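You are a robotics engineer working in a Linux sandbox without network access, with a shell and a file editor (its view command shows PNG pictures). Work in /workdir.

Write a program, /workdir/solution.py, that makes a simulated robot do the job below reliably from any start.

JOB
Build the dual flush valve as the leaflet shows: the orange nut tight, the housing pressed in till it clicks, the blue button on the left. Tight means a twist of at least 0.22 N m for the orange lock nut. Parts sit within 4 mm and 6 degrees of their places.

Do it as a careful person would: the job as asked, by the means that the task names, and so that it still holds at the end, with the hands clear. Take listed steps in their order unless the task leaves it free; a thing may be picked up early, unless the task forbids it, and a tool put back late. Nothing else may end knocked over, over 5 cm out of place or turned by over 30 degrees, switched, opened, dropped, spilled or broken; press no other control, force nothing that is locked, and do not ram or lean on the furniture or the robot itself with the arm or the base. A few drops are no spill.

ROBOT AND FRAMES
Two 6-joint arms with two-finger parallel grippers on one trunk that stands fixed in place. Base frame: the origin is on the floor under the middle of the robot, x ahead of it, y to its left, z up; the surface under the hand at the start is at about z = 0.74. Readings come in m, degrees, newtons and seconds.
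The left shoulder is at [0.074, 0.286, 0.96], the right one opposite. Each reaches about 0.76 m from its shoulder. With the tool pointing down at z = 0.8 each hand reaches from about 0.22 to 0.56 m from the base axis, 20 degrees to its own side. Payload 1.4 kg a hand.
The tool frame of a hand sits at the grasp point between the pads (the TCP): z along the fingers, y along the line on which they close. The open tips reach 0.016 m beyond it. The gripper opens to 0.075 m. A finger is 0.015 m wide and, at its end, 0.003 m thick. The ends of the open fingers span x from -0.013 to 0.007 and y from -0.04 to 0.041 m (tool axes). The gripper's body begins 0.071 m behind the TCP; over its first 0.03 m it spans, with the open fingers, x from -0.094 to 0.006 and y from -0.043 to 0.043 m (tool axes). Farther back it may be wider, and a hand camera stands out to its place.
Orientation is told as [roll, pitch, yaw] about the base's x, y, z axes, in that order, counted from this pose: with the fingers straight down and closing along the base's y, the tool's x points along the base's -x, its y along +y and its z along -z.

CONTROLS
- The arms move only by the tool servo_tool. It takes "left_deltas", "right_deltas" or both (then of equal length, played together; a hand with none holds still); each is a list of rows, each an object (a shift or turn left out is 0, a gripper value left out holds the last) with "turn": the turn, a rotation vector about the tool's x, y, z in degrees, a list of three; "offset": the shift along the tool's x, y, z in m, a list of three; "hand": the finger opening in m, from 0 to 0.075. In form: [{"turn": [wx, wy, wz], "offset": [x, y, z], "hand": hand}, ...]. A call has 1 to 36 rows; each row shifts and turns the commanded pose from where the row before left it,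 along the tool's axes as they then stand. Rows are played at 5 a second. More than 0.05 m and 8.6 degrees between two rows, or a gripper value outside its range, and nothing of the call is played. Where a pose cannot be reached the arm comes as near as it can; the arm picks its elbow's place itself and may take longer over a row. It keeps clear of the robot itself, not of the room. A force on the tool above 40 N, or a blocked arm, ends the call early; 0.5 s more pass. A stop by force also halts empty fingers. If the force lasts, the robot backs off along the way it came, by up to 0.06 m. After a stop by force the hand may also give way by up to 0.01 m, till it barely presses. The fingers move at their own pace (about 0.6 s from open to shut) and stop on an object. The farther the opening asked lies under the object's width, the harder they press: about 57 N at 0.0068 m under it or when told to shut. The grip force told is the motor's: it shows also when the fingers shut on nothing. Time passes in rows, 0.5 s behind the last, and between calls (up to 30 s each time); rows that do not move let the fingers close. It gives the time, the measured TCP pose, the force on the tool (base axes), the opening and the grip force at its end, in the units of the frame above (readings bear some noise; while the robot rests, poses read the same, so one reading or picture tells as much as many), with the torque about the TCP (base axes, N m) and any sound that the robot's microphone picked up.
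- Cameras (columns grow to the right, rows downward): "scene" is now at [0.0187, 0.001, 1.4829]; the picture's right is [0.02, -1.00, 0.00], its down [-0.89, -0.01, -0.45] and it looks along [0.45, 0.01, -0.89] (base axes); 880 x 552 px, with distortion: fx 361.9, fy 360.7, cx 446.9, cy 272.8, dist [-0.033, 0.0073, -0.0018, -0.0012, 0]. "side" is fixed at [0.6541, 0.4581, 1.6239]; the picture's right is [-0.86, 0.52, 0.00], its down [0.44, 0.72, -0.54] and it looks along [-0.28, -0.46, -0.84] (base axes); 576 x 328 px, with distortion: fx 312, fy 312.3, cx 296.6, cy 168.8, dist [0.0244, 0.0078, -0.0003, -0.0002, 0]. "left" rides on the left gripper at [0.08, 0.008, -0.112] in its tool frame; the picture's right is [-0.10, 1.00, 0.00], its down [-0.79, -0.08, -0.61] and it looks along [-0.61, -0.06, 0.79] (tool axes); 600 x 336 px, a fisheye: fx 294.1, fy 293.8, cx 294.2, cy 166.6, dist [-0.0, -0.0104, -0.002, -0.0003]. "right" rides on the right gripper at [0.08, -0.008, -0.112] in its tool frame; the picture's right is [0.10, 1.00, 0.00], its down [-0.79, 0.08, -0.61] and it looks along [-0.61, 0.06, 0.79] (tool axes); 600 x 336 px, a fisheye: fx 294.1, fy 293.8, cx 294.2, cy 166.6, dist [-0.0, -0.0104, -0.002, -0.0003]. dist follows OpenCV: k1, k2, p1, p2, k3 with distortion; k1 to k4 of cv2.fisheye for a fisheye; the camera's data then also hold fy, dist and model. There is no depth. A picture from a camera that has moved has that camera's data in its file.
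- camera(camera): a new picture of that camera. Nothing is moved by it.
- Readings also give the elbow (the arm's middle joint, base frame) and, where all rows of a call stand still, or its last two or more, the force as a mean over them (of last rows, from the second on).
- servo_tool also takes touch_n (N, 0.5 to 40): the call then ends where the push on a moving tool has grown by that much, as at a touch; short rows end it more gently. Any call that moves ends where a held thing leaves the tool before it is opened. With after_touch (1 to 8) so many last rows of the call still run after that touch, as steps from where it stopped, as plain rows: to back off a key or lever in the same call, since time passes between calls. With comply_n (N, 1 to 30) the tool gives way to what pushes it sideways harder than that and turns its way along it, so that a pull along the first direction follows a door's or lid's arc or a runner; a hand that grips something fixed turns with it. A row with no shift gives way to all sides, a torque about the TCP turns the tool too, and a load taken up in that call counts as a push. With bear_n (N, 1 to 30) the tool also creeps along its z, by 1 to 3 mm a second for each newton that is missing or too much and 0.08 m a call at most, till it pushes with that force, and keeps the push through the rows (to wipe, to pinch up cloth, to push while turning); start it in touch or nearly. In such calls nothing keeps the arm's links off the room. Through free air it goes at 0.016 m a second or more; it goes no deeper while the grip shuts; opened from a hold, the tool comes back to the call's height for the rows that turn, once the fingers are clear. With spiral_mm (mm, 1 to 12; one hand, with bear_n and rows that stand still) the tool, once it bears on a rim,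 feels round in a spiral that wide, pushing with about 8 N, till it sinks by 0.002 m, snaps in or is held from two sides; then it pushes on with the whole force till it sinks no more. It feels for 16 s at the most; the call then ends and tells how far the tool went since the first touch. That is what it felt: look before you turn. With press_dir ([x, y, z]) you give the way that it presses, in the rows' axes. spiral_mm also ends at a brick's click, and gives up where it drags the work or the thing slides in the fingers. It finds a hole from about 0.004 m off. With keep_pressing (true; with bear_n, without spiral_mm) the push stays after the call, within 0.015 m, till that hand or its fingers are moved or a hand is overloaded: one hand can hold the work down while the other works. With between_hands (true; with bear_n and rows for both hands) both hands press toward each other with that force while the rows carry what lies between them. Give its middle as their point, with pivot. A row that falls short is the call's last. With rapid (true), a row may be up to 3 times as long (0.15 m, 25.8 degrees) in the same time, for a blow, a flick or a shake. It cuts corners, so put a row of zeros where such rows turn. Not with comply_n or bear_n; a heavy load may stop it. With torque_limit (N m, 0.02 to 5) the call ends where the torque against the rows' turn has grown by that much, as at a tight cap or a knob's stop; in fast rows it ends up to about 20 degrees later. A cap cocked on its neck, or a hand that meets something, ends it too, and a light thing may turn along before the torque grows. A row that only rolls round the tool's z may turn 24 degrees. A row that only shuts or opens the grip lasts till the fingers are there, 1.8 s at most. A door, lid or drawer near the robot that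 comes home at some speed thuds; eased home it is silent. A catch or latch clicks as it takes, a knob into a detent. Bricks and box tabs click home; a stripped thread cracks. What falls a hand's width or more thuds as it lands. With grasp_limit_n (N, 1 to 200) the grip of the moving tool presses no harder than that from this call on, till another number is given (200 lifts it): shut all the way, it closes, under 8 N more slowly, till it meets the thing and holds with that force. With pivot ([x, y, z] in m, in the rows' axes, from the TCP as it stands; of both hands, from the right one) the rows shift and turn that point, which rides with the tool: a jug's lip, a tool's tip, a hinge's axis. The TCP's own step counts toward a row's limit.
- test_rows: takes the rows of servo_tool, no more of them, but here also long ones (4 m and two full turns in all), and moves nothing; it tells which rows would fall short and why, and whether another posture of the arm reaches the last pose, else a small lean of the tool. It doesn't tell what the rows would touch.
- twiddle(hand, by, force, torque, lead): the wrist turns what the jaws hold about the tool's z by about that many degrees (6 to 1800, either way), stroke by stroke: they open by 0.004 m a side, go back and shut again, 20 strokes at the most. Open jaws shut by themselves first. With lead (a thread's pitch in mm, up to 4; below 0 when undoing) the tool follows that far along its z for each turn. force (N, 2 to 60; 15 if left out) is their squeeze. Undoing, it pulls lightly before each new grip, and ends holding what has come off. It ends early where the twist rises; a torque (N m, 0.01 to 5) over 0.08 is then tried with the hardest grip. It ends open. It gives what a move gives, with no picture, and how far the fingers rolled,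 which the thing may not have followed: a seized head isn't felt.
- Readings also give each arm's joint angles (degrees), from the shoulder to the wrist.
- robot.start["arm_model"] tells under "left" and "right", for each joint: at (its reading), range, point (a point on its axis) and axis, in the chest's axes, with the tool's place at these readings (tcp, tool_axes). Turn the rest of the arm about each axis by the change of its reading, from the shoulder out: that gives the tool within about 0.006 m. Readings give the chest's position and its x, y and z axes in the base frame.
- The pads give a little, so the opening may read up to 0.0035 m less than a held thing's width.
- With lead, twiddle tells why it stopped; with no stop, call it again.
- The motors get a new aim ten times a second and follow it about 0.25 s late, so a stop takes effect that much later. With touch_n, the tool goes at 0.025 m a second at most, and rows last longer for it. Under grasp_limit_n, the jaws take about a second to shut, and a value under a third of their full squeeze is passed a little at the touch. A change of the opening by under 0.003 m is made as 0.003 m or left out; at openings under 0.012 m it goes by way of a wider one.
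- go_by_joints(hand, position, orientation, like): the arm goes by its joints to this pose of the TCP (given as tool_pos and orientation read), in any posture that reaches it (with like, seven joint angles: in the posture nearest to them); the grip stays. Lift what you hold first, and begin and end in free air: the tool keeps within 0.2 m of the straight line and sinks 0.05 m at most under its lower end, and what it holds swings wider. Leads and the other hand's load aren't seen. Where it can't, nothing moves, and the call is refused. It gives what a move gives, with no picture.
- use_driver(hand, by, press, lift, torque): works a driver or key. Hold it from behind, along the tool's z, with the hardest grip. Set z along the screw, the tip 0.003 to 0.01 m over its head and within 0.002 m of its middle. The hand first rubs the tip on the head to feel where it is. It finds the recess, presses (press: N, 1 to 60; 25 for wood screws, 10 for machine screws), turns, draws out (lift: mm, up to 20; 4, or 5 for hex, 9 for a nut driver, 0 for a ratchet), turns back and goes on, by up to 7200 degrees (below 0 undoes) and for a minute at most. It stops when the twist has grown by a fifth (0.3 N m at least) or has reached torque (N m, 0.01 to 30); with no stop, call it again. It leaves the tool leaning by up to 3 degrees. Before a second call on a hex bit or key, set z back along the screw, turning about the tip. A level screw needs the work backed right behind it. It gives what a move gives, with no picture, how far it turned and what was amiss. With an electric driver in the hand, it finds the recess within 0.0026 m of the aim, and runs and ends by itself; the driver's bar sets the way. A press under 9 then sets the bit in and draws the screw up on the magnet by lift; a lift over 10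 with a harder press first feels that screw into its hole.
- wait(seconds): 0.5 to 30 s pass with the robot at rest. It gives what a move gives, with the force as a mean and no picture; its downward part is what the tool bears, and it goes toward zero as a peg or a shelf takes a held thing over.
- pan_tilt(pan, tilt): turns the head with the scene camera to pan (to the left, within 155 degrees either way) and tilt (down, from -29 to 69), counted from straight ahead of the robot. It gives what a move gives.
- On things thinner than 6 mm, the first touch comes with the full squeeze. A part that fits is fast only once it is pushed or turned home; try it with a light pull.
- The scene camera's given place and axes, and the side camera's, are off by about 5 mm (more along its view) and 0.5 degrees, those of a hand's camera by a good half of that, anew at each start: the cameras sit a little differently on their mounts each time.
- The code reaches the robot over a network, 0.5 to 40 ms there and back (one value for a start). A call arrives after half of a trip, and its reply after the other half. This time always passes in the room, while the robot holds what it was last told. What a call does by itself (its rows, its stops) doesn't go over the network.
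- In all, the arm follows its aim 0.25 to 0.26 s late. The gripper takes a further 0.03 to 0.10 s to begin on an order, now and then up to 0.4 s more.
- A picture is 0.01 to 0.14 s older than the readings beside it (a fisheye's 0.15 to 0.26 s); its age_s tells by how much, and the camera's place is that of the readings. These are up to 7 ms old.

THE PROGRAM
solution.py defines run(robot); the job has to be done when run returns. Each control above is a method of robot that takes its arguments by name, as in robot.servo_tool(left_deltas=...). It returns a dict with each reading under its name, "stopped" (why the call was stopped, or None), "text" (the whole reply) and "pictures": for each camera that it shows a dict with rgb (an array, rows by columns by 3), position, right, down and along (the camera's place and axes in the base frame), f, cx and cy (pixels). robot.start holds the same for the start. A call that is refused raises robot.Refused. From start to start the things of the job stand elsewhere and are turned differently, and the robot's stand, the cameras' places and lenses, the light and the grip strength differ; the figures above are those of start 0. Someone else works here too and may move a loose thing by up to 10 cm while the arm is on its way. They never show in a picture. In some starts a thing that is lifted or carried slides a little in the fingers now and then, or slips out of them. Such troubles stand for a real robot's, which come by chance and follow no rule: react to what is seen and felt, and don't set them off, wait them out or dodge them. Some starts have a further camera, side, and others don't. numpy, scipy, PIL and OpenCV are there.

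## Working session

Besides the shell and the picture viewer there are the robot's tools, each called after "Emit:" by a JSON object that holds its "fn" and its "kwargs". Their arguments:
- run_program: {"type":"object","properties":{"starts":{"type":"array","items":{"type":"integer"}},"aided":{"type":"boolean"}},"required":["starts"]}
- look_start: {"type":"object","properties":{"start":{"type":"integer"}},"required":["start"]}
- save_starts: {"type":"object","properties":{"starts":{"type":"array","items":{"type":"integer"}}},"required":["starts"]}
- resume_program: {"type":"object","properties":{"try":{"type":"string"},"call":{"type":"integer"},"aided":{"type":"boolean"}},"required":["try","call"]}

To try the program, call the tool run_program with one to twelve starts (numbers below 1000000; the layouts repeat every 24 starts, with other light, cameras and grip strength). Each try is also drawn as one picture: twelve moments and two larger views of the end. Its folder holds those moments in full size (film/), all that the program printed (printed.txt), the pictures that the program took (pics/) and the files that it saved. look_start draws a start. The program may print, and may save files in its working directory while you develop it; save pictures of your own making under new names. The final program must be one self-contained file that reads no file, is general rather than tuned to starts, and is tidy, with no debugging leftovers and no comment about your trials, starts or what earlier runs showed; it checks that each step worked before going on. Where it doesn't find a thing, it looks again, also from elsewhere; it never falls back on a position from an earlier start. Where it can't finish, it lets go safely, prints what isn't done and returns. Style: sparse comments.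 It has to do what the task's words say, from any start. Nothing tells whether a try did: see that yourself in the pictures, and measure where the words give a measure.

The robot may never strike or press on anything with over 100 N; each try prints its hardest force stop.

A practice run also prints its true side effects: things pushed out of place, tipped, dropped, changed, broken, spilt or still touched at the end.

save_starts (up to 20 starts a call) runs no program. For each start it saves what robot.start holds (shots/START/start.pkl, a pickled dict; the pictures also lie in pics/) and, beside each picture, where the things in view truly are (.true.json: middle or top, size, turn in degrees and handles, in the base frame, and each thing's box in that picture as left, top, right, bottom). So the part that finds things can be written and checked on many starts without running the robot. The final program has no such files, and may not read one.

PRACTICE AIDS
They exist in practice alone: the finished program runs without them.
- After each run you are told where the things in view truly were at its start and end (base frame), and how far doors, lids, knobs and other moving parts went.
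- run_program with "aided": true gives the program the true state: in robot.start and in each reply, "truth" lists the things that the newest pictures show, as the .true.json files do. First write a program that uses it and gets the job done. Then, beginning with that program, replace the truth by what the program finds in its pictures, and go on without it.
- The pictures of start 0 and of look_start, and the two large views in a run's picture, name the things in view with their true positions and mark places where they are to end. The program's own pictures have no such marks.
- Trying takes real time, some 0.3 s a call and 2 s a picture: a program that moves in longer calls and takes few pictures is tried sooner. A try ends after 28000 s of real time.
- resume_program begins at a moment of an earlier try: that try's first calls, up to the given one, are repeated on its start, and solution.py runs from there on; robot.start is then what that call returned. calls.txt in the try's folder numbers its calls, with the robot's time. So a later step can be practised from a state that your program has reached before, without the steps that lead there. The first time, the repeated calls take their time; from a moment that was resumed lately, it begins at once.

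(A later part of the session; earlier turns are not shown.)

```bash
cd /workdir; cat src/d_arm.py src/g_plan.py
```

```text
# ---------------------------------------------------------------- soft arms

LIMITS = np.radians([[-148, 173], [-88, 118], [14, 175], [-88, 88], [2, 178], [-118, 118]])
SPARE = np.radians([3, 3, 11, 3, 3, 3])
STIFFNESS = np.array([80.0, 80.0, 80.0, 10.0, 10.0, 10.0])
LAG = np.radians([0.25, 1.0, 0.65, 0.6, 0.6, 0.6])
SCATTER = np.radians([0.05, 0.18, 0.3, 0.12, 0.07, 0.08])
OPEN = 0.075
LINKS = 15

# An arm's error state: joint offsets, sag, nudges of its base and of its tool, and play in the joints.
ERRORS = 27
OFFSET, SAG, BASE, TIP, PLAY = slice(0, 6), slice(6, 9), slice(9, 15), slice(15, 21), slice(21, ERRORS)
PLAY_SPREAD = np.radians([0.15, 0.15, 0.15, 0.25, 0.25, 0.25])
ARM_SPREAD = np.r_[np.radians([0.7, 0.7, 0.8, 2.5, 2.2, 2.2, 1.5, 1.5, 1.5]),
                   np.repeat([2 * MM, 0.5 * DEG, 1 * MM, 0.3 * DEG], 3), PLAY_SPREAD]
TRIMMED_AT = np.radians([0, 15, 90, 75, 90, 0])


def pose_read(reply, hand):
    turn = Rotation.from_euler("xyz", reply[hand + "_orientation"], degrees=True).as_matrix()
    return pose(reply[hand + "_tool_pos"], turn @ DOWN)


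def row_between(a, b):
    step = inv(a) @ b
    return {"offset": step[:3, 3].round(4).tolist(), "turn": np.degrees(rotvec(step[:3, :3])).round(2).tolist()}


class Arm:
    """Keeps the commanded joint angles, and a model of where the tool truly is at given readings."""

    def __init__(self, robot, hand, error):
        self.robot, self.hand, self.error = robot, hand, error
        self.other = self.parent = self.held = None
        self.clicked = False
        self.read(robot.start)
        self.aim = self.q_seen = self.q
        self.lags, self.bias = np.array([LAG, LAG]), np.zeros(6)
        self.ordered = pose_read(robot.start, hand)
        self.opening = OPEN
        self.told_mount = inv(pose_read(robot.start, hand)) @ Picture(robot.start["pictures"][hand]).told
        self.mount = self.told_mount

    def read(self, reply):
        self.q = inverse(self.hand, pose_read(reply, self.hand))
        if self.q is None:
            self.q = np.radians(np.delete(reply[self.hand + "_joint angles"], 2))
        self.width = reply[self.hand + "_grip_width"]
        self.force = np.array(reply[self.hand + "_contact_force"])
        self.torque = np.array(reply[self.hand + "_wrist_torque"])
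        self.clicked |= "heard: snap" in reply.get("text", "")

    def bend(self, q, error):
        pitch = np.cumsum(q[1:4])
        reach = np.array([0.264 * np.sin(pitch[0]), 0.252 * np.sin(pitch[1] - 0.24), 0.15 * np.sin(pitch[2])])
        sag = np.r_[0, error[SAG] * np.cumsum(reach[::-1])[::-1], 0, 0]
        return error[OFFSET] + sag + error[PLAY]

    def prior(self):
        """The errors' covariance. In one posture the offsets hardly move the tool from where it is read."""
        root = np.diag(ARM_SPREAD)
        bends = np.array([self.bend(TRIMMED_AT, error) for error in root[:BASE.start]])
        root[BASE][:3, :BASE.start] = -self.jacobian(np.zeros(3), TRIMMED_AT)[:3] @ bends.T
        return root @ root.T

    def base(self):
        shoulder = pose((0.06, 0.3 * SIDE[self.hand], 0.96))
        return nudge(shoulder, self.error[BASE]) @ inv(shoulder)

    def true(self, q):
        return self.base() @ forward(self.hand, q + self.bend(q, self.error)) @ nudge(HERE, self.error[TIP])

    def solve(self, tool, spare=1.0):
        """The readings at which the tool is truly at this pose with some travel to spare, or None."""
        links = inverse(self.hand, inv(self.base()) @ tool @ inv(nudge(HERE, self.error[TIP])))
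        if links is None:
            return None
        q = links - self.bend(links - self.bend(links, self.error), self.error)
        return q if np.all((q > LIMITS[:, 0] + spare * SPARE) & (q < LIMITS[:, 1] - spare * SPARE)) else None

    def headroom(self, tool, height):
        """How much of this height the tool can rise from that pose."""
        return next((h for h in np.arange(height, 0, -5 * MM) if self.solve(raised(tool, h)) is not None), 0)

    @property
    def pose(self):
        return self.true(self.q)

    def jacobian(self, point, q=None):
        tool, points, axes = linkage(self.hand, self.q if q is None else q)
        return np.hstack([np.cross(axes, apply(tool, point) - points), axes]).T

    def balls(self, q, width):
        """Rows of centre and radius that outline the gripper and the arm."""
        gripper = gripper_balls(round(width / MM))
        _, joints, axes = linkage(self.hand, q + self.bend(q, self.error))
        links = [np.linspace(joints[i], joints[i + 1], n)[1:] for i, n in ((1, 7), (2, 7), (3, 3))]
        links = apply(self.base(), np.vstack(links + [joints[4] + 0.04 * SIDE[self.hand] * axes[4]]))
        return np.vstack([np.c_[apply(self.true(q), gripper[:, :3]), gripper[:, 3]], np.c_[links, [0.055] * LINKS]])

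    def command(self, aims, rest=3, **options):
        aims = [np.clip(q, LIMITS[:, 0] + 0.3 * DEG, LIMITS[:, 1] - 0.3 * DEG) for q in aims]
        rows, last = [], self.aim
        for aim in aims:
            step = gap(forward(self.hand, aim), forward(self.hand, last))
            n = int(max(np.linalg.norm(step[:3]) / 0.04, np.linalg.norm(step[3:]) / (7 * DEG))) + 1
            for q in np.linspace(last, aim, n + 1)[1:]:
                rows.append(row_between(self.ordered, forward(self.hand, q)))
                self.ordered = self.ordered @ pose(rows[-1]["offset"], rot(np.radians(rows[-1]["turn"])))
            last = aim
        rows += [{}] * rest
        rows[0] = {**rows[0], "hand": self.opening}
        for i in range(0, len(rows), 36):
            try:
                reply = self.robot.servo_tool(**{self.hand + "_deltas": rows[i:i + 36]}, **options)
            except self.robot.Refused as refusal:
                self.reset()
                raise Trouble(str(refusal)) from refusal
            self.read(reply)
            self.other.read(reply)
            if reply["stopped"] or "out of reach" in reply["text"] or "leant on" in reply["text"]:
                self.reset()
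                raise Trouble("the %s arm was held up: %s" % (self.hand, reply["stopped"] or "no room"))
        self.aim = last
        return reply

    def reset(self):
        """Makes the present pose the commanded one."""
        self.aim, self.ordered, self.bias = self.q, forward(self.hand, self.q), np.zeros(6)
        angles = Rotation.from_matrix(self.ordered[:3, :3] @ DOWN).as_euler("xyz", degrees=True)
        try:
            self.read(self.robot.go_by_joints(hand=self.hand, position=self.ordered[:3, 3].tolist(), orientation=angles.tolist(),
                                              like=np.insert(np.degrees(self.q), 2, 0).tolist()))
        except self.robot.Refused as refusal:
            print("The %s arm keeps its last command: %s" % (self.hand, refusal))

    def lag(self, way):
        return np.where(way < 0, -self.lags[0], self.lags[1])

    def learn(self, moved):
        """Notes how far the joints that moved through free air trail their aims."""
        lead = self.aim - self.q
        for way, lags in zip((-1, 1), self.lags):
            seen = np.clip(way * lead, 0.5 * LAG, 2 * LAG)
            lags += 0.4 * (way * moved > 0.2 * DEG) * (seen - lags)

    def follow(self, path, rest=4, bias=None, **options):
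        """Goes through these readings, aiming ahead of each joint by its friction and, to press, by bias."""
        lead, last, aims = np.clip(self.aim - self.bias - self.q, -1.5 * LAG, 1.5 * LAG), self.q, []
        moved, pressing = np.zeros(6), bias is not None
        biases = np.linspace(self.bias, bias if pressing else np.zeros(6), len(path) + 1)[1:]
        for q, self.bias in zip(path, biases):
            moves = np.abs(q - last) > 0.15 * DEG
            lead = np.where(moves, self.lag(q - last), lead)
            moved = np.where(moves, q - last + moved * (moved * (q - last) > 0), moved)
            last = np.where(moves, q, last)
            aims.append(q + lead + self.bias)
        reply = self.command(aims, rest, **options)
        if not pressing:
            self.learn(moved * (np.abs(moved) > 0.8 * DEG))
        return reply

    def glide(self, goal, frame, step=10 * MM, push=None, **options):
        """Takes a frame that rides on the tool straight to goal, pressing down there with push newtons."""
        start = self.pose @ frame
        way = gap(goal, start)
        rows = int(max(np.linalg.norm(way[:3]) / step, np.linalg.norm(way[3:]) / (6 * DEG))) + 2
        path = [self.solve(nudge(start, way * share) @ inv(frame), 0) for share in np.linspace(0, 1, rows + 1)[1:]]
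        if any(q is None for q in path):
            raise Misfit("the way is out of reach")
        bias = None if push is None else -push * self.jacobian(frame[:3, 3], path[-1])[2] / STIFFNESS
        return self.follow(path, bias=bias, **options)

    def rise(self, height):
        height = self.headroom(self.pose, height)
        if height:
            self.glide(raised(self.pose, height), HERE)

    def relax(self):
        self.bias = np.zeros(6)
        self.command(np.linspace(self.aim, self.q, 4)[1:])

    def trim(self, goal, frame, weights):
        """One small step that brings the frame riding on the tool nearer to goal, by as few joints as will do."""
        miss = weights @ gap(goal, self.pose @ frame)
        slopes = weights @ self.jacobian(frame[:3, 3])
        before, lead, best = self.q, self.aim - self.q, (np.inf, None)
        for code in range(1, 64):
            use = (code >> np.arange(6) & 1) > 0
            step = np.zeros(6)
            part = slopes[:, use]
            step[use] = np.linalg.solve(part.T @ part + np.eye(use.sum()) / (3 * DEG) ** 2, part.T @ miss)
            slack = np.clip(1 - lead / self.lag(step), 0, 1)
            noise = use * SCATTER * (1 + 0.5 * slack) * np.linalg.norm(slopes, axis=0)
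            best = min(best, (np.sum((miss - slopes @ step) ** 2) + np.sum(noise ** 2), code, step))
        step = best[2]
        lag = self.lag(step)
        self.command([np.where(step != 0, self.q + step + lag * np.maximum(lead / lag + 0.05, 0.9), self.aim)])
        self.learn(self.q - before)

    def settle(self, goal, frame, weights, tries=6):
        for _ in range(tries):
            if self.miss(goal, frame, weights) < 1:
                return
            self.trim(goal, frame, weights)

    def miss(self, goal, frame, weights):
        miss = weights @ gap(goal, self.pose @ frame)
        return max(np.hypot(*miss[:2]), abs(miss[2]), np.hypot(*miss[3:5]), abs(miss[5]))

    def set_fingers(self, opening, rest=6, **options):
        self.opening = float(np.clip(opening, 0, OPEN))
        return self.command([self.aim], rest, **options)


def within(sideways, height, lean, yaw):
    """Weights for misses of a pose, from what is allowed in mm and degrees."""
    return np.diag(1 / np.array([sideways * MM, sideways * MM, height * MM, lean * DEG, lean * DEG, yaw * DEG]))
# ---------------------------------------------------------------- free space

TABLE = Shape().box(1500, 1500, 600, TABLE_Z / MM)
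TRUNK = Shape().box(300, 600, 600, 890, (-123, 0)).tube(40, 800, 1500, 0, (0, 0))
SHOULDERS = Shape().tube(70, 860, 1010, 0, (60, 300)).tube(70, 860, 1010, 0, (60, -300))
WALLS = Shape().box(900, 100, -200, 900, (0, 692)).box(900, 100, -200, 900, (0, -730))
LEAFLET, LEAFLET_FOOT = Shape().box(4, 330, 0, 330), Shape().box(60, 222, -20, 60, (205, 0))
UNSEEN = Shape().box(220, 500, 0, 140)
RAISE = np.array([0, -1.0, 0, 1.0, 0, 0])
TRAVEL_GAP = 22 * MM


class Space:
    """The obstacles that one arm has to mind, as they stand now."""

    def __init__(self, scene, arm, other=True, moved=None):
        self.arm = arm
        places = {part: part.pose for part in scene.parts if part.parent and part.parent not in scene.arms}
        places.update(moved or {})
        self.solids = [(thing.shape, thing.pose) for thing in (scene.board, scene.outlet)]
        self.solids += [(part.shape, place) for part, place in places.items() if place is not None]
        self.solids += [(TABLE, HERE), (TRUNK, HERE), (WALLS, scene.board.pose)]
        self.solids += [(LEAFLET, scene.board.pose @ pose((0.145, 0, -0.009), rot((0, 32 * DEG, 0))))]
        if scene.blind:
            self.solids.append((UNSEEN, scene.board.pose))
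        self.solids = [(shape, inv(place), apply(place, shape.middle)) for shape, place in self.solids]
        self.rival = self.outline(arm.other, arm.other.q, arm.other.width) if other else None

    @staticmethod
    def outline(arm, q, width):
        balls = arm.balls(q, width)
        if arm.held:
            skin = apply(arm.true(q) @ arm.held.local, arm.held.shape.skin)
            balls = np.vstack([np.c_[skin, np.zeros(len(skin))], balls])
        return balls

    def clearance(self, q, width, loaded=True, enough=30 * MM):
        balls = self.outline(self.arm, q, width) if loaded else self.arm.balls(q, width)
        points, radii = balls[:, :3], balls[:, 3]
        least = min(enough, (SHOULDERS.distance(points[:-LINKS]) - radii[:-LINKS]).min())
        for shape, back, middle in self.solids:
            near = np.linalg.norm(points - middle, axis=1) - radii < shape.radius + least
            if near.any():
                least = min(least, (shape.distance(apply(back, points[near])) - radii[near]).min())
        if self.rival is not None:
            apart = cdist(points[::-2], self.rival[::-2, :3]) - radii[::-2, None] - self.rival[::-2, 3]
            least = min(least, apart.min() - 25 * MM)
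        return least

    def climbs(self, q):
        """Lists of readings that lead up from q, the shortest first."""
        tool = self.arm.true(q)
        top = self.arm.solve(raised(tool, self.arm.headroom(tool, 70 * MM)), 0)
        ways = [[q, q + angle * RAISE] for angle in np.radians([0, 6, 14, 24, 34])]
        return ways + [[q, top, top + angle * RAISE] for angle in np.radians([0, 10, 24]) if top is not None]

    def route(self, goal, margin=TRAVEL_GAP):
        """A path of readings to goal that rises as far as it takes to keep clear, or None."""
        arm = self.arm
        ends = [(arm.true(q)[:2, 3], self.clearance(q, arm.width)) for q in (arm.q, goal)]
        pairs = product(enumerate(self.climbs(arm.q)), enumerate(self.climbs(goal)))
        for (_, up), (_, down) in sorted(pairs, key=lambda pair: pair[0][0] + pair[1][0]):
            corners = np.clip(up + down[::-1], *(LIMITS.T + [[2 * DEG], [-2 * DEG]]))
            path = np.vstack([between(p, q) for p, q in zip(corners, corners[1:])])
            for q in path[np.argsort(np.arange(len(path)) % 5, kind="stable")]:
                here = arm.true(q)[:2, 3]
                need = min(margin, *(free + 0.2 * np.linalg.norm(here - end) - 3 * MM for end, free in ends))
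                if self.clearance(q, arm.width) < need:
                    break
            else:
                return path
        return None


def between(a, b):
    """Readings from a to b, one for each row, that start and end gently."""
    size = np.max(np.abs(b - a) / np.radians([4, 3.5, 4, 6, 7, 10]))
    share = np.linspace(0, 1, int(1.4 * size + 2.5) if size > 0.02 else 1)[1:, None]
    return a + (b - a) * (0.4 * share + 0.3 * (1 - np.cos(np.pi * share)))


def awkward(q):
    """How far a posture is from a comfortable one."""
    slack = np.minimum(q - LIMITS[:, 0], LIMITS[:, 1] - q) / np.radians([20, 20, 35, 14, 35, 25])
    return 3 * np.sum(np.maximum(1 - slack, 0) ** 2) + 0.25 * (q[4] - np.pi / 2) ** 2 + 0.15 * q[5] ** 2


def viewpoint(space, target, distances, slopes, cost, ray=20 * DEG):
    """Readings that put target in the camera's clear view; cost(eye, azimuth) ranks them."""
    arm, options = space.arm, []
    for distance, slope, azimuth in product(distances, np.radians(slopes), np.radians(np.arange(-150, 151, 15))):
        eye = target - distance * (heading(azimuth) * np.sin(slope) - UP * np.cos(slope))
        turn = attitude(azimuth, slope - ray)
        q = arm.solve(pose(eye - turn @ arm.mount[:3, 3], turn), 2)
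        if q is not None:
            options.append((awkward(q) + cost(eye, azimuth), q))
    for _, q in sorted(options, key=lambda option: option[0]):
        if space.clearance(q, OPEN) > TRAVEL_GAP:
            yield q


# ---------------------------------------------------------------- grasps

CONTACT = pose(np.array([-1, 0, 10]) * MM)
TAKE_GAP, GIVE_GAP = 14 * MM, 7 * MM
HOVER = 35 * MM
TILTS, ODD_TILTS = [-30, -15, 0, 10, 20, 30, 40, 50, 60, 75], [-90, -75, -60, -45, -38, 90]


def fits(space, tool, width, opening, lift, spare=1.6):
    """A cost for holding something of this width with the tool there, or None if there is no room."""
    arm = space.arm
    q, above, over = (arm.solve(raised(tool, height), spare) for height in (0, 10 * MM, lift))
    if q is None or above is None or over is None:
        return None
    near = min(space.clearance(q, w, False, 3 * MM) for w in (width, opening))
    if near < (spare - 1.2) * 2 * MM:
        return None
    room = space.clearance(above, opening, False, 10 * MM)
    return None if room < 1.5 * spare * MM else 3 * (1 - room / (10 * MM)) ** 2 + (1 - near / (3 * MM)) ** 2


def ranked(arm, tools, tried=()):
    """Cost and pose of the tool poses that the arm reaches, the comfortable and untried ones first."""
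    options = []
    for tool in tools:
        q = arm.solve(tool, 0.5)
        if q is not None:
            repeats = sum(other is arm and np.linalg.norm(gap(tool, old)[3:]) < 22 * DEG for other, old in tried)
            options.append((awkward(q) + repeats ** 2, tool))
    return sorted(options, key=lambda option: option[0])


def best_fit(space, options, *sizes):
    best = (np.inf, None)
    for cost, tool in options:
        if cost < best[0]:
            extra = fits(space, tool, *sizes)
            if extra is not None and cost + extra < best[0]:
                best = (cost + extra, tool)
    return best


def plan_grasp(scene, part, goals, lift, spare, tilts=TILTS):
    """Arm, tool pose and width of the best grasp with which the part can also be set down at a goal, or None."""
    plans, top = [], apply(part.pose, part.shape.skin)[:, 2].max()
    rolls = np.radians([0, -5, 5] if spare < 1.5 and part.symmetry != ROUND else [0])
    for arm in scene.arms:
        space = Space(scene, arm, False, {part: None})
        for (rank, (height, width, azimuths)), tilt, roll in product(enumerate(part.grips), np.radians(tilts), rolls):
            point = UP * (height + 0.5 * width * abs(roll) + 6 * abs(np.sin(tilt)) * part.soft) * MM
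            holds = [pose(point, rot(heading(a) * roll) @ attitude(a, tilt)) @ inv(CONTACT) for a in np.radians(azimuths)]
            for group in [holds] if part.symmetry in (ROUND, 4) else [[hold] for hold in holds]:
                takes = ranked(arm, [part.pose @ hold for hold in group], part.tried)
                gives = takes and ranked(arm, [spin @ group[0] for goal in goals for spin in part.spins(goal)])
                if gives:
                    base = 0.5 * (tilt - 15 * DEG) ** 2 + 25 * abs(roll) + 0.7 * rank
                    plans.append((base + takes[0][0] + gives[0][0], base, space, takes, gives, width * MM))
    best = (np.inf, None)
    for least, base, space, takes, gives, width in sorted(plans, key=lambda plan: plan[0]):
        if least < best[0]:
            over = max(50 * MM, top - takes[0][1][2, 3] + 35 * MM)
            take, tool = best_fit(space, takes, width, min(width + TAKE_GAP, OPEN), over, spare)
            cost = base + take + (best_fit(space, gives, width, width + GIVE_GAP, lift, spare)[0] if take < best[0] else 0)
            if cost < best[0]:
                best = (cost, (space.arm, tool, width))
    return best[1]


def plan_setting(scene, part, spare=1.6):
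    """The best grasp with which the part can be taken from where it is to its seat, or None."""
    goal = raised(scene.outlet.pose @ part.seat, part.drop)
    return plan_grasp(scene, part, [goal], part.entry - part.bottom - part.drop + HOVER, spare)


def plan_hold(space, part, place, lift):
    """The best tool pose that puts the held part at this place, turned as its symmetry allows, or None."""
    arm = space.arm
    options = ranked(arm, [spin @ inv(part.local) for spin in part.spins(place)])
    return best_fit(space, options, arm.width, min(arm.width + GIVE_GAP, OPEN), lift, 0.6)[1]


def free_spots(scene, part):
    """Points on the board with room for the part, those before the outlet first."""
    spots = apply(scene.board.pose, np.array(list(product(range(-130, 71, 40), range(-320, 321, 40), [0]))) * MM)
    things = [scene.outlet] + [other for other in scene.parts if other.parent and other is not part]
    skins = [apply(thing.pose, thing.shape.skin) for thing in things] + [apply(scene.board.pose, np.c_[PEGS + HOLDERS, [0] * 4] * MM)]
    room = cdist(spots[:, :2], np.vstack(skins)[:, :2]).min(1)
    spots = spots[room > np.hypot(*part.shape.skin[:, :2].T).max() + 35 * MM]
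    return sorted(spots, key=lambda spot: np.linalg.norm(spot[:2] - (0.36, scene.outlet.pose[1, 3] / 2)))


def berths(scene, part):
    """Places on the board from which the part can be taken to its seat: upright, and lying if it has fallen."""
    def handy(place):
        kept = part.parent, part.local
        part.attach(scene.board, place)
        plan = plan_setting(scene, part, 2.0)
        part.parent, part.local = kept
        return plan

    standing = [rot(UP * yaw) for yaw in np.arange(0, 2 * np.pi / part.symmetry - 0.01, 30 * DEG)]
    lying = [rot(UP * yaw) @ rot((0, 90 * DEG, 0)) for yaw in np.radians([0, 45, -45, 90, -90, 135, -135, 180])]
    for turns in [standing, lying] if lean_of(part.pose) > 60 * DEG else [standing]:
        spots = free_spots(scene, part)[:20]
        yield from islice(filter(handy, (laid(part.shape.skin, turn, spot) for spot, turn in product(spots, turns))), 50)


def laid(points, turn, spot):
    """The pose with this turn at which the points rest on a spot."""
    points = points @ turn.T
    return pose(spot - (*points[:, :2].mean(0), points[:, 2].min()), turn)
```

```bash
cd /workdir; cat src/f_find.py; cat dev/debug.py
```

```text
# ---------------------------------------------------------------- finding loose parts

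TILE = 40 * MM
TILES = [np.array([x, y, 0]) * TILE for x in np.arange(-6, 5) + 0.25 for y in np.arange(-13, 14)]
SPOTS = np.array([(x, y, 0) for x in np.arange(-4.5, 5) for y in np.arange(-4.5, 5)]) * TILE / 10
BOARD_MIDDLE, BOARD_HALF = np.array([MAT_X, 0]) * MM, np.array([0.150, 0.390])


def ground(points):
    """The height of table, board or outlet plate under these points, in the board's frame."""
    on_board, on_plate = (np.abs(points[..., :2] - BOARD_MIDDLE) < BOARD_HALF), np.abs(points[..., :2]) < (0.055, 0.075)
    return np.where(on_board.all(-1), STRIP[2] * MM * on_plate.all(-1), TABLE_Z - BOARD_Z)


def resting(shape, turn, spots):
    """The spots raised so that the shape, turned so, stands on the ground there."""
    skin = shape.skin @ turn.T
    skin = skin[skin[:, 2] < skin[:, 2].min() + 10 * MM]
    return spots + UP * ((ground(spots[:, None] + skin) - skin[:, 2]).max(1) - spots[:, 2])[:, None]


def tints(picture):
    """Masks of the colours that parts have, judged against the mat."""
    mat = np.array([(x, y, 0) for x in np.arange(-0.14, 0.11, 0.02) for y in np.arange(-0.36, 0.37, 0.02)])
    pixels = picture.project(apply(inv(picture.camera), mat))
    seen = picture.colours(pixels)[picture.shows(pixels, picture.clear)]
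    level = np.percentile(seen, 40, axis=0) + 1 if len(seen) > 20 else np.array([46.0, 42.0, 38.0])
    rgb = picture.rgb * (level.mean() / level) + 6
    r, g, b = np.moveaxis(rgb, 2, 0)
    grey = rgb.min(2) > 0.74 * rgb.max(2)
    return {"red": (r > 2.2 * g) & (r > 2.2 * b), "orange": (r > 1.4 * g) & (r > 2.3 * b) & (g > 1.3 * b),
            "green": (g > 1.3 * r) & (g > 1.3 * b), "blue": (b > 1.5 * r) & (b > 1.25 * g),
            "grey": grey, "pale": grey & (g > 1.7 * level.mean())}


def edge_maps(picture):
    """For eight directions, how much more of an edge than usual runs near each pixel."""
    dx, dy = (cv2.Sobel(picture.rgb, cv2.CV_32F, *order) / 8 for order in ((1, 0), (0, 1)))
    floor, whole = 2.5 + 0.03 * picture.rgb.mean(2), np.sqrt((dx ** 2 + dy ** 2).sum(2))
    v, u = np.indices(whole.shape, np.float32)
    maps = []
    for c, s in zip(np.cos(np.arange(8) * np.pi / 8).tolist(), np.sin(np.arange(8) * np.pi / 8).tolist()):
        size = np.linalg.norm(c * dx + s * dy, axis=2)
        beside = np.maximum(*(cv2.remap(size, u + k * c, v + k * s, cv2.INTER_LINEAR) for k in (-1, 1)))
        edge = np.maximum(size - floor, 0) / (size + floor) * (size >= beside) * (size > 0.9 * whole)
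        edge = cv2.GaussianBlur(cv2.dilate(np.sqrt(edge), np.ones((3, 3), np.uint8)), (0, 0), 0.8)
        maps.append((edge - 0.7 * cv2.blur(edge, (25, 25)) - 0.1) * picture.inner)
    return np.array(maps, np.float16)


def prepare(picture):
    """Marks what the picture shows beside its own gripper, and in which colours."""
    v, u = np.mgrid[1:picture.free.shape[0]:3, 1:picture.free.shape[1]:3]
    far = apply(picture.mount, picture.rays(np.c_[u.ravel(), v.ravel()]))
    hidden = gripper_solid(round(picture.width / MM)).hides(picture.mount[:3, 3], far, 2 * MM).reshape(u.shape)
    picture.clear = picture.free * (1 - cv2.resize(hidden.astype(np.uint8), picture.free.shape[::-1]))
    picture.tints = {name: cv2.dilate(mask.astype(np.uint8), np.ones((2, 2), np.uint8)) * picture.clear
                     for name, mask in tints(picture).items()}
    return picture


def mask_board(picture):
    """Leaves out the board's own edges, which could pass for a part's."""
    corners = np.array([(1, 1), (-1, 1), (-1, -1), (1, -1), (1, 1)]) * BOARD_HALF + BOARD_MIDDLE
    rim = np.vstack([np.linspace(a, b, 1500) for a, b in zip(corners, corners[1:])])
    points = np.vstack([np.c_[rim, np.full(len(rim), z)] for z in np.linspace(TABLE_Z - BOARD_Z, 0, 4)])
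    marks = np.zeros_like(picture.clear)
    marks[pixel_index(picture, picture.project(apply(inv(picture.camera), points)))] = 1
    picture.inner = picture.clear * (1 - cv2.dilate(marks, np.ones((7, 7), np.uint8)))
    picture.edges = edge_maps(picture)
    return picture


@lru_cache(None)
def template(shape, direction):
    """Some of the shape's edge points, and as many a little farther along, as seen from that direction."""
    eye = shape.middle + 0.35 * unit(np.array(direction, float))
    rows = shape.outline(eye)
    rows = rows[~shape.hides(eye, rows[:, :3], -0.25 * MM)]
    rows = rows[np.linspace(0, len(rows) - 1, min(len(rows), 80)).astype(int)]
    return np.vstack([rows[:, :3], rows[:, :3] + 1e-4 * rows[:, 3:6], shape.core]), len(rows)


def pixel_index(picture, pixels):
    height, width = picture.free.shape
    return np.clip(pixels[..., 1] + 0.5, 0, height - 1).astype(int), np.clip(pixels[..., 0] + 0.5, 0, width - 1).astype(int)


def tint_share(part, pictures, place):
    """The share of the part's material that has its colour, if it stands at this place."""
    hits = seen = 0
    for picture in pictures:
        index = pixel_index(picture, picture.project(apply(inv(picture.camera) @ place, part.shape.core)))
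        hits, seen = hits + picture.tints[part.tint][index].sum(), seen + picture.clear[index].sum()
    return hits / (seen + 1)


def trust(fit, part):
    """How well edges and colour show the part where the fit has laid it."""
    hits = seen = 1
    for term in fit.terms:
        if term.thing is part:
            pixels, keep = term.in_view(part.shape.core, fit.x)
            mask = term.picture.tints["grey" if part.tint == "pale" else part.tint]
            hits, seen = hits + mask[pixel_index(term.picture, pixels[keep])].sum(), seen + keep.sum()
    return fit.backing(part) * (0.3 + 0.7 * hits / seen) * min(fit.count(part) / 30, 1)


def views_of(pictures, point, most=5):
    """The pictures that show this point from nearest."""
    views = []
    for picture in pictures:
        seen = apply(inv(picture.camera), point)
        if np.linalg.norm(seen) < 0.55 and picture.shows(picture.project(seen), picture.clear):
            views.append((np.linalg.norm(seen), len(views), picture))
    return [view[2] for view in sorted(views)[:most]]


def attitudes(part, tile, rests):
    """The ways in which the part may lie on this tile."""
    beyond = np.abs(tile[:2] - BOARD_MIDDLE) - BOARD_HALF
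    edge = np.eye(3)[beyond.argmax()] * np.sign(tile[beyond.argmax()])
    leans = [0, 11, 22] if abs(beyond.max()) < 0.6 * TILE + 15 * MM else [0]
    for rest in map(rot, np.radians(rests)):
        if part.symmetry == ROUND and abs(rest[2, 2]) > 0.99:
            yaws = [0]
        else:
            period = 2 * np.pi / (part.symmetry if abs(rest[2, 2]) > 0.99 else 1)
            yaws = np.linspace(0, period, int(period * part.shape.radius / (7 * MM)) + 1, endpoint=False)
        for yaw, lean in product(yaws, leans):
            yield rot(np.cross(UP, edge) * lean * DEG) @ rot(UP * yaw) @ rest


def scan(part, tile, turn, views):
    """The spot on a tile at which the part, turned so, matches best."""
    spots = resting(part.shape, turn, tile + SPOTS - turn @ part.shape.middle)
    base, score = pose(spots.mean(0), turn), 0
    for picture in views:
        seen = inv(picture.camera) @ base
        points, n = template(part.shape, tuple(np.rint(5 * unit(inv(seen)[:3, 3] - part.shape.middle))))
        pixels = picture.project(apply(seen, points))
        along = pixels[n:2 * n] - pixels[:n]
        bins = np.rint(np.arctan2(along[:, 0], -along[:, 1]) * 8 / np.pi).astype(int) % 8
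        middles = picture.project(apply(inv(picture.camera), np.vstack([base[:3, 3], spots]) + turn @ part.shape.middle))
        shifts = (middles[1:] - middles[0])[:, None]
        score += picture.edges[(bins, *pixel_index(picture, pixels[:n] + shifts))].mean(1, dtype=float)
        index = pixel_index(picture, pixels[2 * n:] + shifts)
        score += 0.3 * (picture.tints[part.tint][index] - 0.8 * picture.clear[index]).mean(1)
    return score.max() / (len(views) + 1), pose(spots[score.argmax()], turn)


def refine(part, place, pictures, known, grounded=True):
    """The pose near place that fits best, and how convincing it is."""
    def seen(i, at):
        return lambda x: inv(views[i].camera @ pose(x[6 + 3 * i:][:3])) @ at(x)

    def here(x):
        return nudge(place, x[:6])

    views = views_of(pictures, apply(place, part.shape.middle))
    if not views:
        return 0.0, place
    terms = [Term(picture, part.shape, seen(i, here), [(s, seen(i, lambda x, t=t: t), MM) for s, t in known],
                  picture.inner, thing=part) for i, picture in enumerate(views)]
    sizes = spread(place @ pose(part.shape.middle), (3, 3, 3, 5, 5, 5), place[:3, 3])
    fit = Fit(terms, block_diag(sizes, np.eye(3 * len(views)) * 0.8 * MM), 50)
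    found = here(fit.x)
    afloat = grounded * abs(resting(part.shape, found[:3, :3], found[None, :3, 3])[0, 2] - found[2, 3])
    weight = fit.count(part) / (fit.count(part) + 40) / (1 + (afloat / (12 * MM)) ** 2)
    return fit.backing(part) * tint_share(part, views, found) * weight, found


def overlaps(shape, place, known):
    core = apply(place, shape.core)
    return any((other.distance(apply(inv(at), core)) < 0).mean() > 0.15 for other, at in known)


def search(part, pictures, known, rests, tiles=TILES):
    """The part's most convincing place in the board's frame; known lists the shapes and places of other things."""
    guesses = []
    for tile in tiles:
        views = views_of(pictures, tile + 10 * MM * UP, 4)
        column = (tile + 1.5 * SPOTS)[:, None] + np.outer(np.linspace(-6, 22, 5) * MM, UP)
        votes = [p.tints[part.tint][pixel_index(p, p.project(apply(inv(p.camera), column)))] for p in views]
        if views and (np.mean(votes, axis=0) > 0.6).sum() > 5:
            guesses += [scan(part, tile, turn, views) for turn in attitudes(part, tile, rests)]
    tried, results = [], [(0.0, None)]
    for _, place in sorted(guesses, key=lambda guess: -guess[0])[:200]:
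        ends = apply(place, part.shape.middle + np.outer([-1, 1], part.shape.middle * UP))
        if all(np.abs(ends - other).max() > 9 * MM for other in tried) and not overlaps(part.shape, place, known):
            tried.append(ends)
            results.append(refine(part, place, pictures, known))
            if len(tried) == 6:
                break
    return max(results, key=lambda result: result[0])
import pickle as _pk, time as _time, traceback as _tb, os as _os, base64 as _b64
np.set_printoptions(precision=2,suppress=True,linewidth=220)
_LOG=[]; _REC=[]; _S={'n':0,'job':None,'truth':{},'depth':0,'clock':0,'t0':_time.time()}
_TN={'red valve seal':'red seal','green valve float':'green float','blue valve float':'blue float','float cage':'cage','orange lock nut':'orange nut','valve bridge':'bridge','blue push button':'blue button','green push button':'green button','bridge leg':'leg','flush valve outlet':'outlet'}
def log(*a):
    with open('log.txt','a') as f: f.write('%4d %4.0fs '%(_S['n'],_S['clock'])+' '.join(str(x) for x in a)+'\n')
def _mm(v): return np.asarray(v)/np.array([MM]*3+[DEG]*3)[:len(v)]
class _Proxy:
    def __init__(s,r): s._r=r; s.start=r.start; s.Refused=r.Refused
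    def __getattr__(s,k):
        f=getattr(s._r,k)
        def g(**kw):
            r=f(**kw); _S['n']+=1;
            if k=='go_by_joints': log('RESET',kw['hand'])
            _S['clock']=r.get('clock',_S['clock']); t=r.get('text','')
            if _S['clock']>3800: raise RuntimeError('time cap')
            extra=[l for l in t.split('\n') if l and not l.startswith(('stops so far','clock','left_','right_','chest','head pan','left joints allow','right joints allow'))]
            if k!='camera' and (r.get('stopped') or extra): log('REPLY',r.get('stopped'),' / '.join(extra)[:400])
            if k=='camera' and r.get('truth'): _S['truth']=r['truth']
            return r
        return g
def _wrap(cls,name,after=None,before=None):
    f=getattr(cls,name)
    def g(self,*a,**k):
        if before: before(self,*a,**k)
        r=f(self,*a,**k)
        if after: after(self,r,*a,**k)
        return r
    setattr(cls,name,g)
def _rel(p):
    t=inv(_S['job'].scene.outlet.pose)@p.pose
    return np.r_[t[:3,3]/MM,t[:2,2]/DEG,yaw_of(t)/DEG].round(1)
def _true(p):
    T=_S['truth']; o=[t for t in T if 'outlet' in t['name']]
    c=[t for t in T if _TN.get(t['name'],t['name']) in ('button housing' if 'with' in p.name else p.name)]
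    if not o or not c: return ''
    e=apply(inv(_S['job'].scene.outlet.pose)@p.pose,p.shape.middle)/MM
    v=[((np.array(t['centre'])-(*o[0]['centre'][:2],BOARD_Z))/MM,t) for t in c]; v,t=min(v,key=lambda x:np.linalg.norm(x[0]-e))
    return 'true mid %s tilt %s yaw %s err %s'%(v.round(0),t['tilt'],t['yaw'],(e-v).round(1))
def _overlay(fit):
    ims=[]
    for pic in dict.fromkeys(t.picture for t in fit.terms):
        ts=[t for t in fit.terms if t.picture is pic]; sc=3
        im=cv2.resize((255*(np.asarray(pic.data['rgb'])/255.)**.7).astype(np.uint8),None,fx=sc,fy=sc,interpolation=cv2.INTER_CUBIC)
        for k,t in enumerate(ts):
            if t.sample(fit.x):
                for u,v in t.pixels[::2]: cv2.circle(im,(int(((u+.5)*sc-.5)*16),int(((v+.5)*sc-.5)*16)),10,[(0,255,255),(255,0,255),(255,255,0),(0,255,0)][k%4],-1,cv2.LINE_AA,4)
        t=ts[min(2,len(ts)-1)]; u,v=pic.project(apply(t.place(fit.x),t.shape.middle)); w,h=240,200
        u=int(np.clip(u-w/2,0,600-w))*sc; v=int(np.clip(v-h/2,0,336-h))*sc
        ims.append(im[v:v+h*sc,u:u+w*sc][::-1,::-1])
    cv2.imwrite('o%04d.jpg'%_S['n'],np.hstack(ims)[...,::-1])
def _acc(self,r,fit):
    pics=list(dict.fromkeys(t.picture for t in fit.terms)); free=[t for t in fit.poses if isinstance(t,Part)]
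    log('  fit',' '.join('%s B%d/%.2f O%d/%.2f'%(p.arm.hand[0],fit.count(self.board,picture=p),fit.backing(self.board,picture=p),fit.count(self.outlet,picture=p),fit.backing(self.outlet,picture=p)) for p in pics),'z %.1f'%np.linalg.norm(fit.z[:18]),'zp %.1f'%np.linalg.norm(fit.z[18:]))
    for t in free: log('      ',t.name,'%d/%.2f/%.2f'%(fit.count(t),fit.backing(t),trust(fit,t)),_rel(t),_true(t))
    if free: _overlay(fit)
    _REC.append(('fit',_S['n'],[(None,p.arm.hand,p.arm.q.copy(),p.width) for p in pics],_state(_S['job'])))
_wrap(Scene,'accept',_acc)
_wrap(Scene,'mend',lambda s,r,p,a:log('  MEND',p.arm.hand,'%.2f'%a,r))
_wrap(Scene,'sight',lambda s,r,p:log('  SIGHT',p.arm.hand,r))
_wrap(Eyes,'digest',lambda j,r,*a,**k:r and log('  MISSING',*[p.name for p in r]))
_wrap(Scene,'fit_mount',lambda s,r,a,p:log('mount',a.hand,r,_mm(gap(a.mount,a.told_mount))))
def _cmd(a,r,*x,**k):
    _REC.append(('cmd',_S['n'],a.hand,a.aim.copy(),a.q.copy(),a.force,a.torque,a.width))
_wrap(Arm,'command',_cmd)
_wrap(Arm,'glide',lambda a,r,goal,frame,*x,**k:log('  glide',a.hand,'miss',_mm(gap(a.pose@frame,goal)).round(1),_rel(a.held) if a.held else '','F',a.force,'push',x[1] if len(x)>1 else k.get('push','')))
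_wrap(Arm,'settle',lambda a,r,goal,frame,w,*x,**k:log('  settle',_S['n']-_S['n0'],'%.1f'%a.miss(goal,frame,w),_mm(gap(a.pose@frame,goal)).round(1)),lambda *a,**k:_S.update(n0=_S['n']))
_wrap(Arm,'set_fingers',lambda a,r,o,*x,**k:log('  fingers',a.hand,round(o/MM,1),'->',round(a.width/MM,1),r[a.hand+'_grasp_force']))
def _ident(j,r,*a):
    for p in j.parts: log('   ',p.name,*((_rel(p),_true(p)) if p.parent else [None]))
_wrap(Eyes,'identify',_ident)
_search=search
def search(part,pictures,known,rests,*a,**k):
    t=_time.time(); r=_search(part,pictures,known,rests,*a,**k); log('  search',part.name,len(rests),'%.2f'%r[0],None if r[1] is None else (r[1][:3,3]/MM).round(0),'%.0fs'%(_time.time()-t)); return r
def _show(x):
    if isinstance(x,Part): return x.name
    if isinstance(x,Arm): return x.hand
    if isinstance(x,float): return '%.4f'%x
    if isinstance(x,np.ndarray) and x.shape==(4,4): return '[%s az %.0f t %.0f]'%(x[:3,3].round(3),np.arctan2(-x[0,1],x[1,1])/DEG,np.arctan2(-x[2,0],-x[2,2])/DEG)
    return ''
for _c in (Fitter,Job):
  for _n,_f in list(vars(_c).items()):
    if callable(_f) and _n not in('watch','__init__','persist','build'): _wrap(_c,_n,None,lambda j,*a,_n=_n,**k:log(_n.upper(),*map(_show,a)))
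_wrap(Eyes,'survey',None,lambda j:log('SURVEY'))
_wrap(Eyes,'inspect',None,lambda j,ps:log('INSPECT',*[p.name for p in ps]))
_wrap(Eyes,'reconsider',lambda j,r,p,pics,sz,so:log('  RECONSIDER',p.name,'%.2f'%so,r))
_wrap(Fitter,'plunge',lambda j,r,p,*a:log('  plunged',_rel(p),'F',p.parent.force))
_wrap(Fitter,'align',lambda j,r,p,t,g:log('  aligned',_mm(gap(p.pose,t(g))).round(1)))
_wrap(Job,'stroke',lambda j,r,n,a,ang,sq,idle:log('  twists',np.round(r,2),'idle %.2f'%np.median(idle),'level %.1f'%(n.level/MM),'outlet yaw %.1f'%(j.scene.state[-1]/DEG)))
_wrap(Job,'install',lambda j,r,p,a:log('DONE',p.name,_rel(p),'off %.1f'%(j.scene.misplaced(p)/MM),_true(p),'cpu %.0f real %.0f'%(_time.process_time(),_time.time()-_S['t0'])))
def _state(j):
    sc=j.scene; all_=sc.anchors+sc.parts
    return dict(state=sc.state.copy(),cov=sc.cov.copy(),arms=[dict(mount=a.mount,told_mount=a.told_mount,aim=a.aim,ordered=a.ordered,opening=a.opening,q_seen=a.q_seen,q=a.q,width=a.width,lags=a.lags.copy(),bias=a.bias) for a in sc.arms],
        parts=[(all_.index(p.parent) if p.parent in all_ else None,None if p.local is None else p.local.copy(),p.pressed) for p in sc.parts],joined=len(sc.parts)<12,n=_S['n'],extra={k:v for k,v in vars(j).items() if isinstance(v,(bool,int,float,str))})
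def _restore(j,d):
    sc=j.scene; sc.state[:]=d['state']; sc.cov=d['cov']; sc.blind=False; j.lost=set(); _S['n']=d['n']; vars(j).update(d.get('extra',{}))
    for a,x in zip(sc.arms,d['arms']): vars(a).update(x)
    if d.get('joined'): sc.parts[8:10]=[sc.parts[9].joins]
    for p,(i,l,pr) in zip(sc.parts,d['parts']):
        p.parent,p.local,p.pressed=(None if i is None else (sc.anchors+sc.parts)[i]),l,pr
        if i in(0,1): sc.arms[i].held=p
def _check(j,*a,**k): _pk.dump(_state(j),open('ck%04d.pkl'%_S['n'],'wb')); log('CHECKPOINT')
for _n in('install','tighten'): _wrap(Job,_n,None,_check)
_init=Eyes.__init__
def _init2(self,robot): _init(self,robot); _S['job']=self
Eyes.__init__=_init2
_Tinit=Trouble.__init__
Trouble.__init__=lambda s,*a:(log('TROUBLE',*a),_Tinit(s,*a))[1]
_run=run; _CK=None; _main=None
def run(robot):
    robot=_Proxy(robot); t=_time.time()
    try:
        if _CK:
            robot.start={**robot.start,'pictures':{h:robot.camera(camera=h)['pictures'][h] for h in HANDS}}
            job=Job(robot); _restore(job,_pk.loads(_b64.b64decode(_CK))); _S['n']+=2; _main(job)
        elif _main: _main(Job(robot))
        else: _run(robot)
    except Exception:
        log(_tb.format_exc()); print(_tb.format_exc()[-400:])
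    log('END real %.0fs cpu %.0f'%(_time.time()-t,_time.process_time())); _pk.dump(_REC,open('rec.pkl','wb'))
```

```bash
cd /workdir; cat src/c_shapes.py; sed -n 1,138p src/a_geom.py | grep -n "def \|^[A-Z_]* *=" ; cat dev/l.sh dev/ed.py dev/build.py; cat dev/m5.py
```

```text
# ---------------------------------------------------------------- gripper, fixtures and parts

FINGER_TIP = 16 * MM
FINGER_BACK = np.array([(6.6, 3.0, 15), (6.65, 3.7, 11), (6.7, 4.35, 7), (6.75, 5.8, -1), (6.8, 7.2, -10),
                        (6.9, 11.0, -20), (7.0, 14.8, -29), (7.05, 18.05, -37), (7.1, 21.3, -45), (7.2, 24.45, -53)])
FINGER_FACE = np.array([(-5.8, 0.1, 14), (-11.1, 0.1, 8), (-16.3, 0.1, 2), (-25.7, 0.7, -8), (-35.5, 1.4, -19),
                        (-44.7, 1.9, -30)])


def finger_edges(width):
    shape, w = Shape(), width / 2 / MM
    for s in (-1, 1):
        for path, out in ((FINGER_BACK, s), (FINGER_FACE, -s)):
            path = (path + (0, w, 0)) * (1, s, 1)
            for a, b in zip(path, path[1:]):
                shape.line(a, b, (0, out, 0), BRIGHT, 2.0)
        for k in (0.6, 0.7, 0.8):
            shape.line((6.6, s * (w + k), 16), (6.6, s * (w + k + 1.3), 16), (1, 0, 1), BRIGHT)
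    return shape


@lru_cache(None)
def gripper_solid(millimetres):
    shape, w = Shape(), millimetres / 2
    for s in (-1, 1):
        common = [(1, 0, 0, 7), (0, -s, 0, -w), (-1, 0, 0.9, 18.4), (0, 0, 1, 16), (0, 0, -1, 75)]
        shape.hull(common + [(0, s, 0.165, w + 5.4)])
        shape.hull(common + [(0, s, 0.4, w + 3), (0, s, 0, w + 27)])
    return shape.box(50, 64, -90, -63, (-42, 0)).tube(30, -200, -90, 0, (-44, 0))


@lru_cache(None)
def gripper_balls(millimetres):
    """Rows of centre and radius that outline the gripper, its camera and the wrist."""
    w, balls = millimetres / 2, []
    for z in (16, 13, 10, 6, 2, -3, -9, -16, -24, -32, -40, -48, -56):
        thick = np.interp(-z, -FINGER_BACK[:, 2], FINGER_BACK[:, 1])
        far = np.interp(-z, (-16, -2, 30, 48), (-4, -16.5, -46, -90))
        for k in np.linspace(0, 1, int((6.6 - far) / (5 if z > 0 else 10)) + 2):
            for y in (w, w + thick * (1 - 0.5 * k)):
                balls += [(6.6 + (far - 6.6) * k, s * y, z, 0.03 * (16 - z)) for s in (-1, 1)]
    span = max(w + 18, 42)
    balls += [(x, y, -74, 11) for x in np.linspace(-86, -2, 8) for y in np.linspace(-span, span, 9)]
    balls += [(x, 0, -120, 5) for x in range(0, 80, 10)] + [(86, y, -119, 18) for y in (-8, 8)]
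    balls += [(-44, 0, z, 36) for z in (-110, -130, -150, -170)]
    return np.array(balls) * MM


SOCKET_Y, POCKET_Y = 45.0, 14.1
PEGS = ((65, -115), (65, -175))
HOLDERS = ((65, -240), (65, -300))
MAT_X, MAT_HALF = -20.4, (147.1, 387.9)
STRIP = np.array([-46.7, 0, 11.6])


def outlet_shape():
    s = Shape().rect(55, 75, 11.6, step=4).box(55, 75, 0, 11.6)
    s.rect(5.2, 30, STRIP[2], STRIP[:2], -unit(np.array([1, 0.8, -1.8])))
    s.rect(27, 56.1, 17.2, trim=3, step=3).box(27, 56.1, 11.6, 17.2)
    s.circle(25, 35.5).circle(19, 35.5).wall(25, 19, 35.5).tube(25, 17.2, 35.5, 19).tube(19, 17.2, 28)
    s.wall(6, 31.5, 67).circle(4.2, 70).tube(6, 20, 68.5)
    for at in ((0, SOCKET_Y), (0, -SOCKET_Y)):
        s.circle(10, 34.8, at).circle(6.2, 33.8, at, BRIGHT).wall(10, 19, 34.8, at).tube(10, 17.2, 34.8, 7.2, at)
    return s


def board_shape():
    s = Shape().rect(*MAT_HALF, 0, (MAT_X, 0), BRIGHT, 8).box(150, 390, -9, 0, (MAT_X, 0))
    for at in PEGS:
        s.circle(13, 25.6, at).circle(2.9, 25.6, at, BRIGHT).wall(13, 2, 25.6, at).tube(13, 0, 25.6, 2.9, at)
    for at in HOLDERS:
        s.circle(11.1, 13.7, at).wall(11.1, 1, 13.7, at).tube(11.1, 0, 13.7, 6.2, at)
    return s


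def sleeve(shape, outer, z0, z1, bore):
    return shape.circle(outer, z0).circle(outer, z1).wall(outer, z0, z1).tube(outer, z0, z1, bore)


def seal_shape():
    s = sleeve(Shape(), 17.8, 0, 4.1, 6.5).filled_ring(15, 2).filled_ring(9.5, 12)
    return s.circle(12, 14.8).wall(12, 4.1, 14.8).tube(12, 0, 14.8, 6.5).circle(6.5, 14.8).circle(6.5, 0)


def tube_shape():
    s = sleeve(Shape(), 14, 0, 5.7, 6.5).filled_ring(8, 10, 40, 70)
    return s.circle(10, 80).wall(10, 5.7, 80).tube(10, 0, 80, 6.5).circle(6.5, 80).circle(6.5, 0)


def float_shape(height):
    s = sleeve(Shape(), 17.5, 0, height, 11.3).filled_ring(14.5, 3, height - 3)
    return s.circle(11.3, height - 0.3).circle(11.3, 0.3)


def cage_shape():
    s = sleeve(sleeve(Shape(), 24.7, 0, 4, 18.5), 21.5, 73, 82, 18.5).filled_ring(21, 2, 78)
    return s.circle(18.5, 82).circle(18.5, 0).wall(21.5, 8, 73).tube(21.5, 4, 73, 18.5)


def nut_shape():
    s = sleeve(Shape(), 28.7, 0, 19, 25.3).filled_ring(26.5, 5, 16)
    return s.tube(28.7, 15, 19, 22).circle(22, 19).circle(25.3, 0)


def leg_shape():
    s = Shape().wall(6, 1, 125.3).circle(6, 125.3).circle(6, 0).tube(6, 0, 125.3).filled([0], [0], range(20, 125, 8))
    return s.wall(3.5, 125.3, 135).circle(3, 136).tube(3.2, 125.3, 136)


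def bridge_shape():
    s = Shape().rounded(16, 56, 0, 11, 2).filled((-12, 12), range(-50, 51, 10), [6]).filled([0], (-32, 32), [6])
    for z in (0, 11):
        s.rect(9.3, 21.4, z, hint=BRIGHT).circle(3.9, z, (0, SOCKET_Y), BRIGHT).circle(3.9, z, (0, -SOCKET_Y), BRIGHT)
    return s.box(15.4, 55.4, 0.2, 10.8)


def housing_shape(s, z):
    """Adds the housing to a shape, with its foot at this height."""
    floor, rim = z + 12, z + 23.3
    s.rounded(17, 30, z + 8, z + 24, 2.2).rounded(9, 21, z + 0.3, floor, 1.8).box(8.4, 20.4, z + 0.9, z + 8.7)
    s.box(16.3, 29.3, z + 8.7, floor - 0.1).box(16.3, 2.1, floor, rim).filled((-14, 14), range(-28, 29, 7), [rim + 0.2])
    for k in (-1, 1):
        s.box(2.1, 29.3, floor, rim, (14.2 * k, 0)).box(16.3, 1.55, floor, rim, (0, 27.75 * k))
        s.rect(12.05, 12.05, z + 24, (0, POCKET_Y * k), step=2).circle(3.1, floor, (0, POCKET_Y * k), BRIGHT)
    return s


def button_shape(dot):
    s = Shape().rounded(11.5, 11.5, 26, 48, 2.1).box(10.9, 10.9, 26.6, 47.8).filled((-9, 9), (-9, 9), (28, 37, 46))
    return s.circle(dot, 48, hint=-BRIGHT).wall(2.5, 1, 26).tube(2.5, 0, 26)
14:MM = 1e-3
15:DEG = np.pi / 180
16:UP = np.array([0.0, 0.0, 1.0])
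17:HANDS = ("left", "right")
18:SIDE = {"left": 1, "right": -1}
19:HERE = np.eye(4)
20:DOWN = np.diag([-1.0, 1.0, -1.0])
34:def unit(v):
38:def rot(v):
42:def rotvec(r):
46:def pose(p=(0, 0, 0), r=None):
54:def upright(p, yaw=0.0):
58:def raised(t, height):
62:def apply(t, points):
66:def nudge(t, d):
71:def gap(a, b):
76:def yaw_of(t):
80:def lean_of(t):
84:def wrap(angle, period=2 * np.pi):
88:def heading(azimuth):
92:def attitude(azimuth, tilt):
99:def linkage(hand, q):
114:def forward(hand, q):
118:def inverse(hand, t):
#!/bin/bash
# l.sh RUN from to [grep -v pattern]
awk -v a=${2:-0} -v b=${3:-99999} '($1+0>=a && $1+0<=b)' /workdir/runs/$1/log.txt | grep -v "CHECKP\|^$\|${4:-XXXX}" | sed 's/  */ /g; s/\[ /[/g; s/\. /  /g; s/\.\]/]/g; s/-0 /0 /g; s/  */ /g; s/ [0-9]*s / /; s/true mid/T/; s/ push $//; s/glide \(left\|right\) miss/g/' | cut -c1-${W:-150}
def edit(p,*pairs):
    p='/workdir/'+p; s=open(p).read()
    for a,b in zip(pairs[::2],pairs[1::2]):
        assert s.count(a)==1,(a,s.count(a))
        s=s.replace(a,b)
    open(p,'w').write(s)
import sys,glob,base64
parts=[open(f).read().rstrip('\n') for f in sorted(glob.glob('/workdir/src/[a-z]_*.py'))]
for f in sys.argv[1:]:
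    parts.append('_CK=%r'%base64.b64encode(open(f,'rb').read()).decode() if f.endswith('.pkl') else open(f).read().rstrip('\n'))
open('/workdir/solution.py','w').write('\n\n\n'.join(parts)+'\n')
_drive=Job.drive
Job.drive=lambda j,p,s,floor,h:_drive(j,p,s,floor-(6*MM if floor<p.seat[2,3]+p.drop+MM and 'button'!=p.name[-6:] else 0),h)
def _set(p,seat,*gates):
    p.seat[2,3]=seat; p.gates=np.array(gates); p.entry=gates[0]
def _main(job):
    if not _CK: job.calibrate()
    P=job.parts
    for part in P[6:]:
        if part.parent is job.scene.outlet: continue
        if part is P[8]: z=(P[6].level+P[7].level)/2; _set(part,z+125.3*MM,z+136*MM)
        if part is P[9]: z=P[8].level; _set(part,z+3*MM,z+11*MM)
        if part in P[10:]: z=P[9].level; _set(part,z-16*MM,z+10*MM,z-2*MM)
        job.install(part)
        if _S['n']>520: break
```

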